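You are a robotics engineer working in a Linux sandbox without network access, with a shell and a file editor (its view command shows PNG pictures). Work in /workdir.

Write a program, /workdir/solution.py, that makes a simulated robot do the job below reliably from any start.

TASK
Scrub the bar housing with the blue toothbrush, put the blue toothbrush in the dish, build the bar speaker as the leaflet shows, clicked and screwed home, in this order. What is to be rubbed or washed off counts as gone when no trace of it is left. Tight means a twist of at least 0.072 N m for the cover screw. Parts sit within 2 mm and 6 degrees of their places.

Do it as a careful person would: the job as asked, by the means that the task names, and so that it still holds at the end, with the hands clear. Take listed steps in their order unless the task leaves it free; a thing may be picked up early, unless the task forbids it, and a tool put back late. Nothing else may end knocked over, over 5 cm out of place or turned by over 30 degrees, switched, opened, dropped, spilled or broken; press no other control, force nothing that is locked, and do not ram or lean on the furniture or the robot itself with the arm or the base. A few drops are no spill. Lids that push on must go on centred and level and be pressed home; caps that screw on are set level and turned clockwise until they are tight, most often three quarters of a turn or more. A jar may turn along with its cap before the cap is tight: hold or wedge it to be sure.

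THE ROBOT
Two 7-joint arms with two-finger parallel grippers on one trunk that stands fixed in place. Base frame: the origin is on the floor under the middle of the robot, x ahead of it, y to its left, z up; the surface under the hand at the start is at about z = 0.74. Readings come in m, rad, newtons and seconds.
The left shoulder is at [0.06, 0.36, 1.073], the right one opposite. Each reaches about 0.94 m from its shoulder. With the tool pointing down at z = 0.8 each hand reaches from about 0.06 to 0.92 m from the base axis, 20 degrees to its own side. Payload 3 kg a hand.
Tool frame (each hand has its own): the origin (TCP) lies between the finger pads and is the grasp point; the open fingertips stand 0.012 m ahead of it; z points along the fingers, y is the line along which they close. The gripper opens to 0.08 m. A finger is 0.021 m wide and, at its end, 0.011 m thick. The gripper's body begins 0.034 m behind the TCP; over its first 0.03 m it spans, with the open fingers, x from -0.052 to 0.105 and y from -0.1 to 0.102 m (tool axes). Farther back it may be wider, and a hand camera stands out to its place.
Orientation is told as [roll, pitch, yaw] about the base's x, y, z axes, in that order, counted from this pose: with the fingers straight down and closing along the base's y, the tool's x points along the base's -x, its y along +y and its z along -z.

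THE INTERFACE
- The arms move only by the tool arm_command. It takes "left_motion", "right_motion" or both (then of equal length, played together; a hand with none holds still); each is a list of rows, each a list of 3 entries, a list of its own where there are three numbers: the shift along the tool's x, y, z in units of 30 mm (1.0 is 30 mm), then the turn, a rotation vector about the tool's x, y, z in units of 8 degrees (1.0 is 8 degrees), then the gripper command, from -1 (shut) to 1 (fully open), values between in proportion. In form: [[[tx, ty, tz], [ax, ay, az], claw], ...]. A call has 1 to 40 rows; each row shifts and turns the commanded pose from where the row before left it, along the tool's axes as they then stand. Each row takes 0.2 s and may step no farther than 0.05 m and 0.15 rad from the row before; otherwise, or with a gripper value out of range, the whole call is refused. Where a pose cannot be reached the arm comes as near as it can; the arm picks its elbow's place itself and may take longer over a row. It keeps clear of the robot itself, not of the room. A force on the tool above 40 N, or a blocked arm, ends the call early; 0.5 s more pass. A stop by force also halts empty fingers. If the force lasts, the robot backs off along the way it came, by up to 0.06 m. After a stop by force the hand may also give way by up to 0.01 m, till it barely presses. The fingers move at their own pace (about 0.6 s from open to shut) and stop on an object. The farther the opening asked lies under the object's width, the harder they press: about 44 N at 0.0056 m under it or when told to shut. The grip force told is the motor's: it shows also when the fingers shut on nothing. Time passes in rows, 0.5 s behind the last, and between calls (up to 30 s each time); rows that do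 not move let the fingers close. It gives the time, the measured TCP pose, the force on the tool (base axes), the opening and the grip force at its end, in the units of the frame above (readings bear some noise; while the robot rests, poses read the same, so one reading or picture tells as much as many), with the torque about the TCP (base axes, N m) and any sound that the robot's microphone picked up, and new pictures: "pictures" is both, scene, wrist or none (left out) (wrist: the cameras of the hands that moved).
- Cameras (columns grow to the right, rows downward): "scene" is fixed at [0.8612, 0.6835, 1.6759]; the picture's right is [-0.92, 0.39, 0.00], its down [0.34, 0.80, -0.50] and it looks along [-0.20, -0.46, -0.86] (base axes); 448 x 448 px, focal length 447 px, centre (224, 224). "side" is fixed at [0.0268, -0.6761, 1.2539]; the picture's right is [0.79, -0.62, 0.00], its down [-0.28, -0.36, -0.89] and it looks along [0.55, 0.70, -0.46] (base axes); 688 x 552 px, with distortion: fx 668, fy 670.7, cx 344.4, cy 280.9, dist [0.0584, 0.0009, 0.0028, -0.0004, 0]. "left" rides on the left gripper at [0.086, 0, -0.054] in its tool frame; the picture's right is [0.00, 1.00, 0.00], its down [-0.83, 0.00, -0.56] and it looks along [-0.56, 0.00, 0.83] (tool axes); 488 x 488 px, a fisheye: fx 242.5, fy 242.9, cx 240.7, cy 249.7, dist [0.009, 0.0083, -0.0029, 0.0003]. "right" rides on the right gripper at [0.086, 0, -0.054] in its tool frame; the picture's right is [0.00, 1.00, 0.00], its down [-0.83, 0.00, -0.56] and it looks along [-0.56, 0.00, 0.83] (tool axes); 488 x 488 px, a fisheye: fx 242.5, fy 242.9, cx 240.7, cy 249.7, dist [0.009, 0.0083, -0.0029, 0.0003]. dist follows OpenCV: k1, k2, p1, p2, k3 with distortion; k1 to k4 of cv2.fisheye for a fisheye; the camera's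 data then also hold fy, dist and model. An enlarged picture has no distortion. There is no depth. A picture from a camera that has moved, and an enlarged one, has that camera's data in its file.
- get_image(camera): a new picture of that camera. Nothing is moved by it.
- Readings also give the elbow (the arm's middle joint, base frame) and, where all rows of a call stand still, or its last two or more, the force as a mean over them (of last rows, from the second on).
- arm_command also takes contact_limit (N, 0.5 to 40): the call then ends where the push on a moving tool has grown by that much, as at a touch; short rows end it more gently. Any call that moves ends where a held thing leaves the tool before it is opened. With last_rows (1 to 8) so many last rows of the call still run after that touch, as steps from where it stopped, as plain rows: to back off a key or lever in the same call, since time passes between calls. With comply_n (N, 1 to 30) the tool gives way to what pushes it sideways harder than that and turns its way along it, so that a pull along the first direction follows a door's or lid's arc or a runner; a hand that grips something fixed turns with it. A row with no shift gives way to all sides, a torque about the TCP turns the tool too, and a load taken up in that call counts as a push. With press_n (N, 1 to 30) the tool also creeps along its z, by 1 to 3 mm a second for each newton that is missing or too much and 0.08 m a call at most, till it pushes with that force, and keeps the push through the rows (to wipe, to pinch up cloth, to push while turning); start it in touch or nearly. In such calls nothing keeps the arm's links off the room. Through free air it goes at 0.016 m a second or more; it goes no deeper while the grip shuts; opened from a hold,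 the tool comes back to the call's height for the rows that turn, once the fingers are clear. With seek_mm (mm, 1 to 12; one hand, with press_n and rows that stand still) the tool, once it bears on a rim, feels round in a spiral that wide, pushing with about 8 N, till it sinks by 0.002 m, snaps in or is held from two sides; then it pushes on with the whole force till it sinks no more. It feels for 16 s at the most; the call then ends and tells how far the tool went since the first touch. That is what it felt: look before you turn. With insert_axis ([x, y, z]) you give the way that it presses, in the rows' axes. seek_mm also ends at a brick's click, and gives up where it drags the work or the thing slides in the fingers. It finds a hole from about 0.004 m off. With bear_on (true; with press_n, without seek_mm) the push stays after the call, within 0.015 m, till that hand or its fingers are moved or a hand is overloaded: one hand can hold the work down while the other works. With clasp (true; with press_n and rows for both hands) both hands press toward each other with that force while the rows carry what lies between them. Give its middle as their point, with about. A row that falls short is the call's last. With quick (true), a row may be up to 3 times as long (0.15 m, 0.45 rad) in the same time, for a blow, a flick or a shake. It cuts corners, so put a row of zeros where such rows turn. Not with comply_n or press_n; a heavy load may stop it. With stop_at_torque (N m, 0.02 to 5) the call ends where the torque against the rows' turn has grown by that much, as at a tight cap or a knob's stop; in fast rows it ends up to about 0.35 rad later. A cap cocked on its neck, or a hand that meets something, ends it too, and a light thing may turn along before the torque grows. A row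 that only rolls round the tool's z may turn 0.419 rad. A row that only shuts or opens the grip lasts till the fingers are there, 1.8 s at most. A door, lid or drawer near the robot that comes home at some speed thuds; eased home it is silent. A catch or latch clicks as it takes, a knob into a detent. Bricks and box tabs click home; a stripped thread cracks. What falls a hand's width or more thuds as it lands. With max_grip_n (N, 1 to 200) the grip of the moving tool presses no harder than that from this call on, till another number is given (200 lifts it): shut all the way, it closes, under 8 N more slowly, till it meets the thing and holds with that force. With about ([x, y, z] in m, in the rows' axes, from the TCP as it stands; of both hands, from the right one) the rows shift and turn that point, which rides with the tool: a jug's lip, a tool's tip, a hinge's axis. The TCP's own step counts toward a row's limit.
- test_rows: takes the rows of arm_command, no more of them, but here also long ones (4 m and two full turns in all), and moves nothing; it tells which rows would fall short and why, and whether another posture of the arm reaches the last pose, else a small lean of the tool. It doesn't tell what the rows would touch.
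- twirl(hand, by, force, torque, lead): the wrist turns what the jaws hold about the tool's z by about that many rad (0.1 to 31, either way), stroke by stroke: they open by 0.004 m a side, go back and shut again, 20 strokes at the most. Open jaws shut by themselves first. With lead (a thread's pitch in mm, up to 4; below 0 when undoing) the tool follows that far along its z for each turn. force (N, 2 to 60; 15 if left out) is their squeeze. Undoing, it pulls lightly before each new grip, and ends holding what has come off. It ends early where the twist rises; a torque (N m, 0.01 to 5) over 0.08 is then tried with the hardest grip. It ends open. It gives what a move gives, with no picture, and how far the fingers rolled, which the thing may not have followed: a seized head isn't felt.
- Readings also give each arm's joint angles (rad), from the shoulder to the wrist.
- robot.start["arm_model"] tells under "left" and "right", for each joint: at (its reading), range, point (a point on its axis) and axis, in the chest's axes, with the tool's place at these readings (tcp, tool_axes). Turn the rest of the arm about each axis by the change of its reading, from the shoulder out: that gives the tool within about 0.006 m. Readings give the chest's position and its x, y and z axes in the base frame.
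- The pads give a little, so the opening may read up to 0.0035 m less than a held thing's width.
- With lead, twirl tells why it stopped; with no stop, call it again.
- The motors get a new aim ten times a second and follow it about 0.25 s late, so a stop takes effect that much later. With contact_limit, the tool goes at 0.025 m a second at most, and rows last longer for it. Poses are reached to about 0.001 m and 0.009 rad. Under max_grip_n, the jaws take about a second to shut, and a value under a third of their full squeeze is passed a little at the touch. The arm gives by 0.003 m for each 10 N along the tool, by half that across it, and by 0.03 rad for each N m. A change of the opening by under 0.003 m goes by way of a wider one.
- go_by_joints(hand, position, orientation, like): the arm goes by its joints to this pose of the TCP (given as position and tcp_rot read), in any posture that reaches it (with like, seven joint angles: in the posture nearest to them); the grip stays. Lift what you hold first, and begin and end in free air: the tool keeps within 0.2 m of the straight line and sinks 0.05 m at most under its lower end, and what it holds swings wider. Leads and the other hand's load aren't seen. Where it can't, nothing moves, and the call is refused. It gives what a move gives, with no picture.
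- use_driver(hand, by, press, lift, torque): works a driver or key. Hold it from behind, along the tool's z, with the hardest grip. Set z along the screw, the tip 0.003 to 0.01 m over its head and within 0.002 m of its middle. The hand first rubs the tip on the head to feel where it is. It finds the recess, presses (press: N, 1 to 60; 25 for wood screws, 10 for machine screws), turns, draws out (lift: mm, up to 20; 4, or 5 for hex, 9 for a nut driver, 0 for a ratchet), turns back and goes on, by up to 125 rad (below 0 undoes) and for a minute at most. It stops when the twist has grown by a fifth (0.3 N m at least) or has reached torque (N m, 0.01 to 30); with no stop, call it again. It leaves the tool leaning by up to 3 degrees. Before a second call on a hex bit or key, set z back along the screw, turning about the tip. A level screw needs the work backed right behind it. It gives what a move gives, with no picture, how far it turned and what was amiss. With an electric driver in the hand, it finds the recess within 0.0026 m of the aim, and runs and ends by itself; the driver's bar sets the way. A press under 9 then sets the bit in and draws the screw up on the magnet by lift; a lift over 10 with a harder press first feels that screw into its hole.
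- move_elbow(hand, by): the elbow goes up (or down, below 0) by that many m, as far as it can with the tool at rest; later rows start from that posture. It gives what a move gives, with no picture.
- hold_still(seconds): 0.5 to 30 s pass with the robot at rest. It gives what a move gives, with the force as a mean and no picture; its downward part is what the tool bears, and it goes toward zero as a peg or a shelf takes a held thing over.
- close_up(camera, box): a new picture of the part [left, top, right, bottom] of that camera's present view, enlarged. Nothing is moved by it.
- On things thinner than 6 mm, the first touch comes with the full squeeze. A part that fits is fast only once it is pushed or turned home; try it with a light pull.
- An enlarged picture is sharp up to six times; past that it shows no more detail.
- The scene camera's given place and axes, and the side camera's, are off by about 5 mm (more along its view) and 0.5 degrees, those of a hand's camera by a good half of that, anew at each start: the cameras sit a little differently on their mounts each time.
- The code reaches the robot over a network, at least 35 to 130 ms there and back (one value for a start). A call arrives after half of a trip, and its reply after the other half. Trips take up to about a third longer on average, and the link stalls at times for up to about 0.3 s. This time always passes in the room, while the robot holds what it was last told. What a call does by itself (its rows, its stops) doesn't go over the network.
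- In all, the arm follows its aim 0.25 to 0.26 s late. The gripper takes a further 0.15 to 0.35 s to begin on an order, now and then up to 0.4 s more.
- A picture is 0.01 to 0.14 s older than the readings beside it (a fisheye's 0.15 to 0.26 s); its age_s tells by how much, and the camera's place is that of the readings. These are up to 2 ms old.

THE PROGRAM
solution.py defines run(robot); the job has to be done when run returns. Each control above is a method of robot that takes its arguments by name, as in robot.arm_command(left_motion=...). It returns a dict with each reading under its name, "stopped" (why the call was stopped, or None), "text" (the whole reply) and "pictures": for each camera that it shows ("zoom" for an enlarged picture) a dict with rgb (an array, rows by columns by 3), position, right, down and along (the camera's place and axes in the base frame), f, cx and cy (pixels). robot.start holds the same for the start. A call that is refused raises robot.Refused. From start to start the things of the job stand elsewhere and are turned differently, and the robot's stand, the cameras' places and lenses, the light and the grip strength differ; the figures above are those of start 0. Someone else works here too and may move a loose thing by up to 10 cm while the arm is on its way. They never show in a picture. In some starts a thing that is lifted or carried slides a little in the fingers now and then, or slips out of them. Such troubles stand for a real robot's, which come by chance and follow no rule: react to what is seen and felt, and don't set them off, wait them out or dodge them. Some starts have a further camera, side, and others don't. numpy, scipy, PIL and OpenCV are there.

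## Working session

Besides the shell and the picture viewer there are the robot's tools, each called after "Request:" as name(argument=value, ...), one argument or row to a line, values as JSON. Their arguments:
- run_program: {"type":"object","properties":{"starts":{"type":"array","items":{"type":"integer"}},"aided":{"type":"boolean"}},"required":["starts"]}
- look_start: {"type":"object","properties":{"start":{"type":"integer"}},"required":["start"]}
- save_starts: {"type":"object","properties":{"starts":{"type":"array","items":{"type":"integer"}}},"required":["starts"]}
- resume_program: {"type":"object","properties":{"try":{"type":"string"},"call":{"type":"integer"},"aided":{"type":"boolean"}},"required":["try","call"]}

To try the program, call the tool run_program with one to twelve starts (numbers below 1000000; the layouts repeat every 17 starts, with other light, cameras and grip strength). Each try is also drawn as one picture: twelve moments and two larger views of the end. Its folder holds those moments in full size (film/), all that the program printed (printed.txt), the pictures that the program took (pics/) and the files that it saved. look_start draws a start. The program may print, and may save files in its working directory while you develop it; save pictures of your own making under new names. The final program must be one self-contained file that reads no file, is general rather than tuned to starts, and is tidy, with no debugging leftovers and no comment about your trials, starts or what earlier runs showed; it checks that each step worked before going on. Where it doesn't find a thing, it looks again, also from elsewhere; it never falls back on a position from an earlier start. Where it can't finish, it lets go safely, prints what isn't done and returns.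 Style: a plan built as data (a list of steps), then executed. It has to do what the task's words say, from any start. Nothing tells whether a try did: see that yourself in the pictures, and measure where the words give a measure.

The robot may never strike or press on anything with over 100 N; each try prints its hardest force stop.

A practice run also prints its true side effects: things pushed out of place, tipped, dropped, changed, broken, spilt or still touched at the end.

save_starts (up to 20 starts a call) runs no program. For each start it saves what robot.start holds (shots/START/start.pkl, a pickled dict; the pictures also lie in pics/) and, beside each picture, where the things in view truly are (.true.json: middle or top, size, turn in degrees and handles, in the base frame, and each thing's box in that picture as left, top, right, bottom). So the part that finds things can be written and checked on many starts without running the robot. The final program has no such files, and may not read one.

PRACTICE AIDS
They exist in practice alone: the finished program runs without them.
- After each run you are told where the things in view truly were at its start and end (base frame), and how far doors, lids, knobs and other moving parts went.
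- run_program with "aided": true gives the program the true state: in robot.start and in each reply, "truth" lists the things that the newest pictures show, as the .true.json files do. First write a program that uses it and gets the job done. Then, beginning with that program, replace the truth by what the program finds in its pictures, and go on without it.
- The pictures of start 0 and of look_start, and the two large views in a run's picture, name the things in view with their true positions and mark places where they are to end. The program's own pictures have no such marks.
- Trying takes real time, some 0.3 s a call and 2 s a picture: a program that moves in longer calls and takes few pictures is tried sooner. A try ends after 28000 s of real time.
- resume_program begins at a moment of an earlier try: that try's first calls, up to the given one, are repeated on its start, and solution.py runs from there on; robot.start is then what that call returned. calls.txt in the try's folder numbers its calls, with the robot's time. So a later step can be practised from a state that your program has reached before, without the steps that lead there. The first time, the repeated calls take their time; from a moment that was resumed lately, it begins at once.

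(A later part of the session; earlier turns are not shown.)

```bash
cd /workdir; wc -l src/*.py; cat /tmp/t2.py
```

```text
ALL starts of a run_program call run in parallel; sandbox has 4 GB -> 9 x 635 MB died (try 066). Program now ~300 MB.
   182 src/1_geometry.py
   214 src/2_things.py
    53 src/3_relief.py
   444 src/4_vision.py
   228 src/5_arms.py
   143 src/6_plans.py
   365 src/7_bench.py
   384 src/8_job.py
  2013 total
import sys; sys.path.insert(0,'/workdir/dev')
import wrap; from wrap import *
import re
st=pickle.load(open('/workdir/shots/9/start.pkl','rb'))
class R: start=st
arms={'r':Arm(R,'right'),'l':Arm(R,'left')}
n=0;bad=[]
for f in glob.glob('/workdir/runs/0[56]*/log.txt'):
    for l in open(f):
        m=re.search(r'\. arm ([rl]) \d+ [^\[]*\[([^\]]*)\] \[([^\]]*)\]',l)
        if m:
            T=frame(np.array(m[2].split(),float)+(0,0,TABLE),Rotation.from_euler('xyz',np.array(m[3].split(),float),degrees=True).as_matrix())@DOWN
            n+=1
            if n%3: continue
            a=arms[m[1]]; w,e,tw=a.posture(T)
            if not np.isfinite(a.strain(T)) and abs(tw)<154 and norm(w-a.shoulder)<REACH: bad.append(f[14:25]+l[:110].rstrip())
print(n//3,len(bad)); print('\n'.join(bad[::max(len(bad)//14,1)]))
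d='/workdir/runs/067_start23'; V=lambda n:pickle.load(open(f'{d}/v/v{n:03d}.pkl','rb'))
for d in ['/workdir/runs/067_start23','/workdir/runs/067_start20','/workdir/runs/067_start45']:
    job=pickle.load(open(d+'/s01.pkl','rb'))[0]; job.find_stain(); print(len(job.stain),job.stain.min(0),job.stain.max(0),job.bouts)
    x=job.dirt([V(28),V(29)],.06); print(len(x),len(x[norm(x[:,None]-job.stain,axis=2).min(1)<2]))
d='/workdir/runs/067_start26'; job=pickle.load(open(d+'/s10.pkl','rb'))[0]
for n,p in [(81,(512,-415)),(84,(512,-415)),(87,(512,-415)),(90,(512,-415)),(60,(703,-118)),(63,(703,-118)),(50,(731,-160)),(57,(699,-152)),(32,(960,463))]:
    fs=search(PLUG,[V(n)],[(TABLE,np.array(p)+[[-20],[20]])],[b for b in job.bodies if b.kind is not PLUG])
    print(n,*['| %s e%.2f c%.2f q%.2f'%(xyz(f.body.pose),f.edges,f.colour,f.quality) for f in fs[:1]])
```

```bash
cd /workdir; cat src/5_arms.py
```

```text
# ---------------------------------------------------------------------------------------------------------------------
# The arms

DOWN = pose(pitch=180)
UPPER_ARM, FOREARM, REACH = 327, 392.5, 712
FLANGE, WRIST = 207, 88  # from the TCP back along the tool, and from there across to the wrist


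class Setback(Exception):
    """Something went otherwise than planned; the step may be tried again."""


def box_skin(low, high, spacing):
    axes = [np.linspace(a, b, int(np.ceil((b - a) / spacing)) + 1) for a, b in zip(low, high)]
    points = np.stack(np.meshgrid(*axes), -1).reshape(-1, 3)
    return points[((points == low) | (points == high)).any(1)]


FINGER_SKIN = np.vstack([box_skin((-9, 0, -4), (9, 11.5, 12), 2.3), box_skin((-10.5, 0, -34), (10.5, 25, -4), 3.5)])
PALM_BOX, CAMERA_BOX = ((-22, -103, -112), (22, 103, -34)), ((75, -18, -84), (111, 18, -47))
HAND_SKIN = np.vstack([box_skin(*PALM_BOX, 12), box_skin(*CAMERA_BOX, 12),
                       box_skin((-51, -16, -80), (-27, 16, -42), 12), box_skin((22, -10, -100), (80, 10, -65), 20),
                       box_skin((10, -75, -160), (75, -10, -115), 22),
                       *(circle(44, z) for z in range(-210, -100, 25))])
HAND_CORNERS = np.vstack([box_skin(*box, 300) for box in (PALM_BOX, CAMERA_BOX)])
BOWL = np.vstack([circle(1, 0), circle(0.87, -0.5), circle(0.5, -0.87)[::2], [(0, 0, -1)]])
# Balls along the forearm, which bulges inward: their share of the way from wrist to elbow, offset and radius.
FOREARM_BALLS = np.array([*((share / 10, 0, 58) for share in range(7)), (0, 65, 60), (0.17, 85, 38), (0.34, 75, 38)])


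def fingers(opening):
    finger = FINGER_SKIN + (0, opening / 2, 0)
    return np.vstack([finger, finger * (1, -1, 1)])


class Arm:
    """One arm with its camera. `load` is the body that it holds, and `hold` that body's pose in the tool's frame."""

    def __init__(self, robot, name):
        start = robot.start
        chest = frame(1000 * np.array(start["chest position"]), np.transpose(start["chest axes"]))
        self.robot, self.name, self.reading = robot, name, start
        self.shoulder = carried(chest, 1000 * np.array(start["arm_model"][name]["point"][0]))
        self.side = np.sign(self.shoulder[1])
        self.lens = {key: start["pictures"][name][key] for key in ("f", "cx", "cy")}
        self.eye = Eye(MOUNT, mat_tint(start["pictures"][name]["rgb"]))
        self.claw, self.load, self.hold = 1.0, None, None
        self.width = None  # of the load, between the pads
        self.origin = None  # the load's pose where it was taken
        self.clicked = False  # whether the load was heard to snap in, and not to pop out again
        self.aim = self.tool  # the pose that the arm is told to hold; it follows in steps of 1 mm and half a degree

    def read(self, what):
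        return np.array(self.reading[f"{self.name}_{what}"])

    @property
    def tool(self):
        return frame(1000 * self.read("position"), Rotation.from_euler("xyz", self.read("tcp_rot")).as_matrix()) @ DOWN

    @property
    def opening(self):
        return 1000 * float(self.read("opening"))

    @property
    def yaw(self):
        return np.degrees(np.arctan2(-self.tool[0, 1], self.tool[1, 1]))

    def posture(self, tools):
        """For each tool pose, with the elbow up: the wrist, the elbow, and the last joint's turn from its middle."""
        along = tools[..., :3, 2]
        flange, elbow = tools[..., :3, 3] - FLANGE * along, self.shoulder
        for _ in range(3):
            outward = unit(np.cross(along, np.cross(flange - elbow, along)))
            wrist = flange - WRIST * outward
            span, ahead = norm(wrist - self.shoulder, axis=-1, keepdims=True), unit(wrist - self.shoulder)
            foot = np.clip((span ** 2 + UPPER_ARM ** 2 - FOREARM ** 2) / (2 * span), -UPPER_ARM, UPPER_ARM)
            upward = unit(UP - ahead * ahead[..., 2:])
            elbow = self.shoulder + foot * ahead + np.sqrt(UPPER_ARM ** 2 - foot ** 2) * upward
        twist = np.degrees(np.arctan2(*(-(outward * tools[..., :3, axis]).sum(-1) for axis in (1, 0))))
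        return wrist, elbow, (twist + 45 * self.side + 180) % 360 - 180

    def strain(self, tools):
        """What each tool pose costs in reach and in the last joint's turn; infinite where the arm cannot take it."""
        wrist, elbow, twist = self.posture(tools)
        spare = REACH - norm(wrist - self.shoulder, axis=-1)
        along, across = tools[..., :3, 2], unit(np.cross(UP, wrist - self.shoulder))
        inward = np.cross(across, unit(tools[..., :3, 3] - FLANGE * along - elbow))
        bent = (along * inward).sum(-1) + np.abs((along * across).sum(-1)) / 2 > 0.05  # the wrist cannot bend back
        cost = np.maximum(25 - spare, 0) / 8 + np.maximum(np.abs(twist) - 130, 0) / 10
        return np.where(bent & (spare > 0) & (np.abs(twist) < 154), cost, np.inf)

    def within_reach(self, tool):
        """The tool pose, leaned toward the shoulder about its tip or its load's by as little as the arm needs."""
        tip = frame((tool @ self.hold if self.load else tool)[:3, 3])
        leans = np.outer(np.arange(12), np.r_[0, 0, 0, unit(np.cross(UP, self.shoulder - tip[:3, 3]))])
        tools = nudged(tip, leans) @ inv(tip) @ tool
        return tools[np.isfinite(self.strain(tools)).argmax()]

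    def bulk(self, tools):
        """Points on the hand's body, the camera, the wrist and the forearm, for each tool pose."""
        wrist, elbow, _ = self.posture(tools)
        inward = self.side * unit(np.cross(elbow - wrist, tools[..., :3, 2]))
        centres = wrist[..., None, :] + FOREARM_BALLS[:, :2] @ np.stack([elbow - wrist, inward], axis=-2)
        forearm = (centres[..., None, :] + BOWL * FOREARM_BALLS[:, 2:, None]).reshape(tools.shape[:-2] + (-1, 3))
        return np.concatenate([carried(tools, HAND_SKIN), forearm], axis=-2)

    def tips(self, tools):
        """Points on the fingers and on what they hold, for each tool pose."""
        held = [carried(self.hold, np.vstack([self.load.shape.skin[0], self.load.shape.corners]))] if self.load else []
        return carried(tools, np.vstack([fingers(self.opening), *held]))

    def room(self, relief, tools, margin):
        """How far the arm and its load could go down from each tool pose, with that margin to the sides."""
        return np.minimum(relief.headroom(self.tips(tools), margin), relief.headroom(self.bulk(tools), margin))

    def way_to(self, goal):
        """Closely spaced poses from here to the goal; the hand turns the way round that its last joint allows."""
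        ends = np.array([self.aim, goal])
        swings = np.array([Rotation.align_vectors([end[:3, 2]], [-UP])[0].as_rotvec(degrees=True) for end in ends])
        level = Rotation.from_rotvec(-swings, degrees=True).as_matrix() @ ends[:, :3, :3]
        yaws, twists = np.degrees(np.arctan2(-level[:, 0, 1], level[:, 1, 1])), self.posture(ends)[2]
        yaws[1] -= 360 * np.round((np.diff(yaws) - np.diff(twists))[0] / 360)
        stops = np.c_[ends[:, :3, 3], swings, yaws]
        count = int(np.abs(np.diff(stops, axis=0) / (33, 33, 33, 6, 6, 6, 8)).max()) + 2
        return np.array([nudged(pose(yaw=stop[6]) @ DOWN, stop[:6]) for stop in np.linspace(*stops, count)])

    def call(self, control, **arguments):
        try:
            self.reading = getattr(self.robot, control)(**arguments)
        except self.robot.Refused as refusal:
            raise Setback(f"the robot refused: {refusal}") from refusal
        for sound in re.findall("snap|pop", " ".join(re.findall("^heard: .*", self.reading["text"], re.MULTILINE))):
            self.clicked = sound == "snap"
        if self.load:
            kind, self.load.pose = self.load.kind, self.tool @ self.hold
            if self.opening < self.width / 3 or "left the" in (self.reading["stopped"] or ""):
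                self.open(self.width + 2)
                raise Setback(f"the {kind.name} slipped out of the fingers")

    def command(self, rows, **options):
        """Play rows of shifts and turns in the tool's axes; returns whether a touch ended them."""
        rows = [[list(np.divide(row[:3], 30)), list(np.divide(row[3:], 8)), self.claw] for row in rows]
        for first in range(0, len(rows), 40):
            self.call("arm_command", **{f"{self.name}_motion": rows[first:first + 40]}, **options)
            stopped = self.reading["stopped"] or ""
            if "as much as was asked" in stopped or (stopped and "seek_mm" in options):
                return True
            if stopped or "out of reach" in self.reading["text"]:
                raise Setback(f"the {self.name} arm did not get through: {stopped or 'out of reach'}")
        return False

    def follow(self, poses, step=45, rest=0, **options):
        """Go through the poses in straight lines, then wait for `rest` rows; returns whether a touch came first."""
        rows, poses = [], [self.aim, *poses]
        for here, there in zip(poses, poses[1:]):
            change = change_between(here, there)
            count = int(max(norm(change[:3]) / step, norm(change[3:]) / 8.3)) + 1
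            rows += [(change.reshape(2, 3) @ axes).ravel() / count
                     for axes in nudged(here, np.outer(np.arange(count) / count, change))[:, :3, :3]]
        try:
            touched = self.command(rows + [np.zeros(6)] * rest, **options)
        finally:
            self.aim = self.tool
        miss = change_between(poses[-1], self.tool)
        if not touched and "press_n" not in options and norm(miss[3:]) < 0.8:
            trust = 0.5 if norm(poses[-1][:3, 3] - poses[0][:3, 3]) < 30 and norm(miss[:3]) < 2.5 else 0.85
            self.aim = frame(trust * miss[:3]) @ poses[-1]
        return touched

    @property
    def sag(self):
        """How far the upper arm has rolled, in radians, taking the elbow from its place on top."""
        return abs(self.read("joint angles")[2])

    def straighten(self):
        """Bring the elbow back on top; the tool needs some free air around it."""
        like = self.read("joint angles")
        like[:3] = (like[0] + like[2] + np.pi) % (2 * np.pi) - np.pi, like[1] * np.cos(like[2]), 0
        with suppress(self.robot.Refused):
            self.reading = self.robot.go_by_joints(hand=self.name, position=list(self.read("position")),
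                                                   orientation=list(self.read("tcp_rot")), like=list(like))
        self.aim = self.tool

    def rise(self, height):
        self.follow([self.within_reach(raised(self.aim, height))])

    def feel_down(self, goal, step=2, limit=3):
        """Go slowly to the goal; returns whether a touch came first."""
        return self.follow([goal], step, contact_limit=limit)

    def line_up(self, goal, point):
        """Go over the goal at the present height; returns the goal, shifted so that this point of the tool's frame
        gets to its place although the hand is turned a little otherwise than it is told."""
        self.follow([raised(goal, self.aim[2, 3] - goal[2, 3])], rest=1)
        return frame((goal - self.tool)[:3, :3] @ point) @ goal

    def press(self, force, poses=(), step=7, rest=8, **options):
        """Push straight down with the force, while going through the poses."""
        self.follow(poses, step, rest, press_n=force, insert_axis=list(-self.tool[2, :3]), **options)

    def ease(self):
        """Take back a push that lasts."""
        self.call("hold_still", seconds=0.5)
        force = self.read("force")
        if norm(force) > 2.5:
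            self.follow([frame(force * (0.15, 0.15, 0.35)) @ self.aim])
            self.aim = self.tool

    def open(self, width):
        self.claw, self.load = min(width / 40 - 1, 1), None
        self.command([np.zeros(6)])

    def shut(self, force):
        self.claw = -1
        self.command([np.zeros(6)], max_grip_n=force)
        self.call("hold_still", seconds=0.5)

    def picture(self, point, size):
        """An enlarged picture, about `size` across, around the point."""
        self.call("hold_still", seconds=1.0)
        local = carried(inv(self.tool @ self.eye.mount), point)
        pixel = self.lens["f"] * np.arctan2(norm(local[:2]), local[2]) * unit(local[:2])
        half = int(np.clip(self.lens["f"] * np.arctan(size / 2 / norm(local)), 40, 150))
        u, v = np.clip(pixel + (self.lens["cx"], self.lens["cy"]), half + 1, 486 - half).astype(int).tolist()
        box = [u - half, v - half, u + half, v + half]
        picture = self.robot.close_up(camera=self.name, box=box)["pictures"]["zoom"]
        axes = np.transpose([picture[axis] for axis in ("right", "down", "along")]) @ MOUNT[:3, :3].T
        return View(picture, self.eye, frame(self.tool[:3, 3], Rotation.from_matrix(axes).as_matrix()), self.opening)
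```

```bash
cd /workdir; cat dev/wrap.py; cat dev/multi; cat dev/go
```

```text
"""development wrapper: logs, saves views and fits, pickles the state at each step for resuming"""
import sys,os,time,pickle,glob,traceback
os.environ['OMP_NUM_THREADS']='1'; os.environ['OPENBLAS_NUM_THREADS']='1'
sys.path.insert(0,'/workdir/dev')
import main
from main import *
cv2.setNumThreads(1)
np.set_printoptions(precision=1,suppress=True,linewidth=200)
KINDS={k.name:k for k in vars(main).values() if isinstance(k,Kind)}
def kind_named(n): return KINDS[n]
Kind.__reduce__=lambda k:(kind_named,(k.name,))
def _vs(v):
    d={k:x for k,x in v.__dict__.items() if k not in('tint','slopes','maps','rgb')}; d['rgb']=v.rgb.astype(np.uint8); return d
def _vset(v,d): v.__dict__.update(d); pass
View.__getstate__=_vs; View.__setstate__=_vset
Arm.__getstate__=lambda a:{k:x for k,x in a.__dict__.items() if k not in('robot','reading')}
def xyz(T): return np.r_[T[:3,3]-[0,0,TABLE],Rotation.from_matrix(T[:3,:3]).as_euler('xyz',degrees=True)]
class S: cap=3400; calls=0; t0=time.time(); sim=0; n=0; truth=None; f=None; depth=0; job=None
def log(*a):
    print('%4d %4.0f %4.0f'%(S.calls,S.sim,time.time()-S.t0),*a,file=S.f,flush=True)
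class Spy:
    def __init__(s,r): s.r=r; s.start=r.start; s.Refused=r.Refused
    def __getattr__(s,n):
        def f(**k):
            if time.time()-S.t0>S.cap: raise TimeoutError('cap')
            S.calls+=1; x=getattr(s.r,n)(**k); S.sim=x.get('time_s',S.sim)
            if x.get('truth'): S.truth=x['truth']
            h=k.get('hand') or ('left' if 'left_motion' in k else 'right' if 'right_motion' in k else None)
            extra=[l[:150] for l in x['text'].split('\n') if not l.startswith(('left_','right_','chest','time_s','stops so far')) and 'joints allow' not in l and 'changed by as much' not in l] if n!='close_up' else []
            if h: log('   .',n[:3],h[0],len(k.get(h+'_motion',[])),*['%s=%s'%(a[:5],b) for a,b in k.items() if a in('contact_limit','press_n','seek_mm')],np.array(x[h+'_position'])*1000-[0,0,740],np.degrees(x[h+'_tcp_rot']),'F',np.array(x[h+'_force']),'o%.1f'%(x[h+'_opening']*1000),'q%.0f,%.0f,%.0f'%tuple(np.degrees(x[h+'_joint angles'][:3])),'TOUCH' if 'as much' in (x['stopped'] or '') else '',*extra)
            elif extra: log('   .',n,*extra)
            return x
        return f
def patch(owner,name,after=None,before=None):
    old=getattr(owner,name)
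    def new(*a,**k):
        if before: before(*a,**k)
        r=old(*a,**k)
        if after: after(r,*a,**k)
        return r
    setattr(owner,name,new)
def saved(v,arm,*a,**k):
    S.n+=1; v.name='v%03d'%S.n; v.truth=S.truth; pickle.dump(v,open('v/%s.pkl'%v.name,'wb')); log('  pic',v.name,arm.name)
def fitted(f,guesses,views,others,*a,**k):
    if S.depth: return
    names=[v.name for v in views]
    log('  fit',f.body.kind.name,xyz(f.body.pose),'d',change_between(guesses[0].body.pose,f.body.pose),'e%.2f c%.2f o%.2f n%d'%(f.edges,f.colour,f.odds,f.seen),'' if f.good else 'BAD',*names[-3:])
    pickle.dump(([replace(g,body=replace(g.body,views=())) for g in guesses],names,[replace(b,views=()) for b in others],replace(f,body=replace(f.body,views=()))),open('v/f%04d_%s_%s.pkl'%(S.calls,names[-1] if names else '',f.body.kind.name.replace(' ','_')),'wb'))
def searching(*a,**k): S.depth+=1
def searched(fs,kind,views,area,others,*a,**k):
    S.depth-=1; log('  search',kind.name,*['| %s e%.2f c%.2f q%.2f'%(xyz(f.body.pose),f.edges,f.colour,f.quality) for f in fs[:6]],views[-1].name)
    if fs and len(views)==1: pickle.dump(([],[views[0].name],[replace(b,views=()) for b in others],replace(fs[0],body=replace(fs[0].body,views=()))),open('v/f%04d_%s_%s.pkl'%(S.calls,views[0].name,kind.name.replace(' ','_')),'wb'))
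def grasped(g,arm,body,*a,**k):
    log('  grasp',body.kind.name,arm.name,*(['none'] if g is None else [xyz(raised(g.before@DOWN,TABLE)),'open %.0f cost %.1f'%(g.opening,g.cost)]))
def truth_line(job):
    T={}
    for t in S.truth or []: T.setdefault(t['name'],[]).append(t)
    if 'bar housing' not in T: return
    h=T['bar housing'][0]; H=pose(h['centre'][0]*1000,h['centre'][1]*1000,TABLE,yaw=h['yaw']+90); out=[]
    for n,ts in T.items():
        for t in ts:
            if 'centre' in t and n!='bar housing':
                p=carried(inv(H),np.array(t['centre'])*1000)
                if abs(p[0])<48 and abs(p[1])<200 and n.split()[-1][:4] in job_name(): out.append('%s %s yaw %.0f tilt %s'%(n,p.round(0),t['yaw']+90,t['tilt']))
    if out: log('  truth',*out)
def job_name(): return S.step
def install():
    os.makedirs('v',exist_ok=True); S.f=open('log.txt','w')
    patch(Arm,'picture',saved); patch(main,'measure',fitted); patch(main,'search',searched,searching); patch(main,'best_grasp',grasped)
    patch(Bench,'calibrate',lambda r,b,arm:log('  calib',arm.name,np.round(change_between(np.eye(4),inv(MOUNT)@arm.eye.mount),2).tolist(),xyz(b.mounted[0].pose)))
    patch(Job,'dirt',lambda r,*a:log('  dirt',len(r),*([r.min(0),r.max(0)] if len(r) else [])))
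    patch(Job,'sits',lambda r,j,arm,part,base,place,*a:log('  sits',r,change_between(base.pose@place,part.pose),'clicked',arm.clicked))
    patch(Setback,'__init__',lambda r,e,*a:log('SETBACK',*a))
def run(robot,state=None,first=0,last=999,steps=None,go_on=False,cap=3400):
    S.cap=cap
    install(); spy=Spy(robot); main.print=lambda *a:None
    if state:
        job,first,S.calls,S.n=pickle.load(open(state,'rb')); r=spy.hold_still(seconds=.5)
        for a in (job.left,job.right): a.robot,a.reading=spy,r; a.aim=a.tool
        for f in glob.glob(os.path.dirname(state)+'/v/v*.pkl'):
            if int(f[-7:-4])<=S.n: os.symlink(os.path.realpath(f),'v/'+os.path.basename(f))
    else: job=Job(spy)
    S.job=job; fails=0
    for number,step in enumerate(PLAN):
        if number<first or number>last or (steps and number not in steps): continue
        pickle.dump((job,number,S.calls,S.n),open('s%02d.pkl'%number,'wb')); log('STEP',number,step[0])
        S.step=step[0]
        try: ok=carry_out(job,*step); truth_line(job)
        except TimeoutError: print('time cap at',number); break
        except Exception: log(traceback.format_exc()); print(traceback.format_exc()[-600:]); ok=False
        if not ok:
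            print('FAILED at',number,step[0])
            if number==0 or not go_on or (number>=23 and number<27 and fails): break
            fails+=number>=23
            if number<23 and (job.left.load or job.right.load) and not carry_out(job,*PLAN[-1]): break
    else: pickle.dump((job,min(last+1,number+1),S.calls,S.n),open('s%02d.pkl'%min(last+1,number+1),'wb'))
    print('calls',S.calls,'sim',S.sim,'real %.0f'%(time.time()-S.t0))
#!/bin/bash
# multi "{start: dict(wrap.run arguments)}" : dev stub with arguments for each start
bash /workdir/dev/build.sh; python3 -c "import sys; sys.path.insert(0,'/workdir/dev'); import wrap"
cat > /workdir/solution.py <<F
import sys,os; sys.path.insert(0,'/workdir/dev')
import wrap
def run(robot):
    k=$1[int(os.getcwd().split('start')[-1])]
    for n,v in k.pop('set',{}).items(): setattr(wrap.main,n,v)
    wrap.run(robot,**k)
F
#!/bin/bash
# go "wrap.run arguments": writes the dev stub ; go RUN STEP "more args": resume stub, prints try and call
bash /workdir/dev/build.sh
if [ $# -ge 2 ]; then d=$(ls -d /workdir/runs/$1*); f=$d/s$(printf %02d $2).pkl; a="state='$f',$3"
python3 -c "
import sys; sys.path.insert(0,'/workdir/dev'); import wrap,pickle; print('$(basename $d)','call',pickle.load(open('$f','rb'))[2])"
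else a="$1"; python3 -c "import sys; sys.path.insert(0,'/workdir/dev'); import wrap"; fi
printf "import sys; sys.path.insert(0,'/workdir/dev')\nimport wrap\ndef run(robot): wrap.run(robot,$a)\n" > /workdir/solution.py
```

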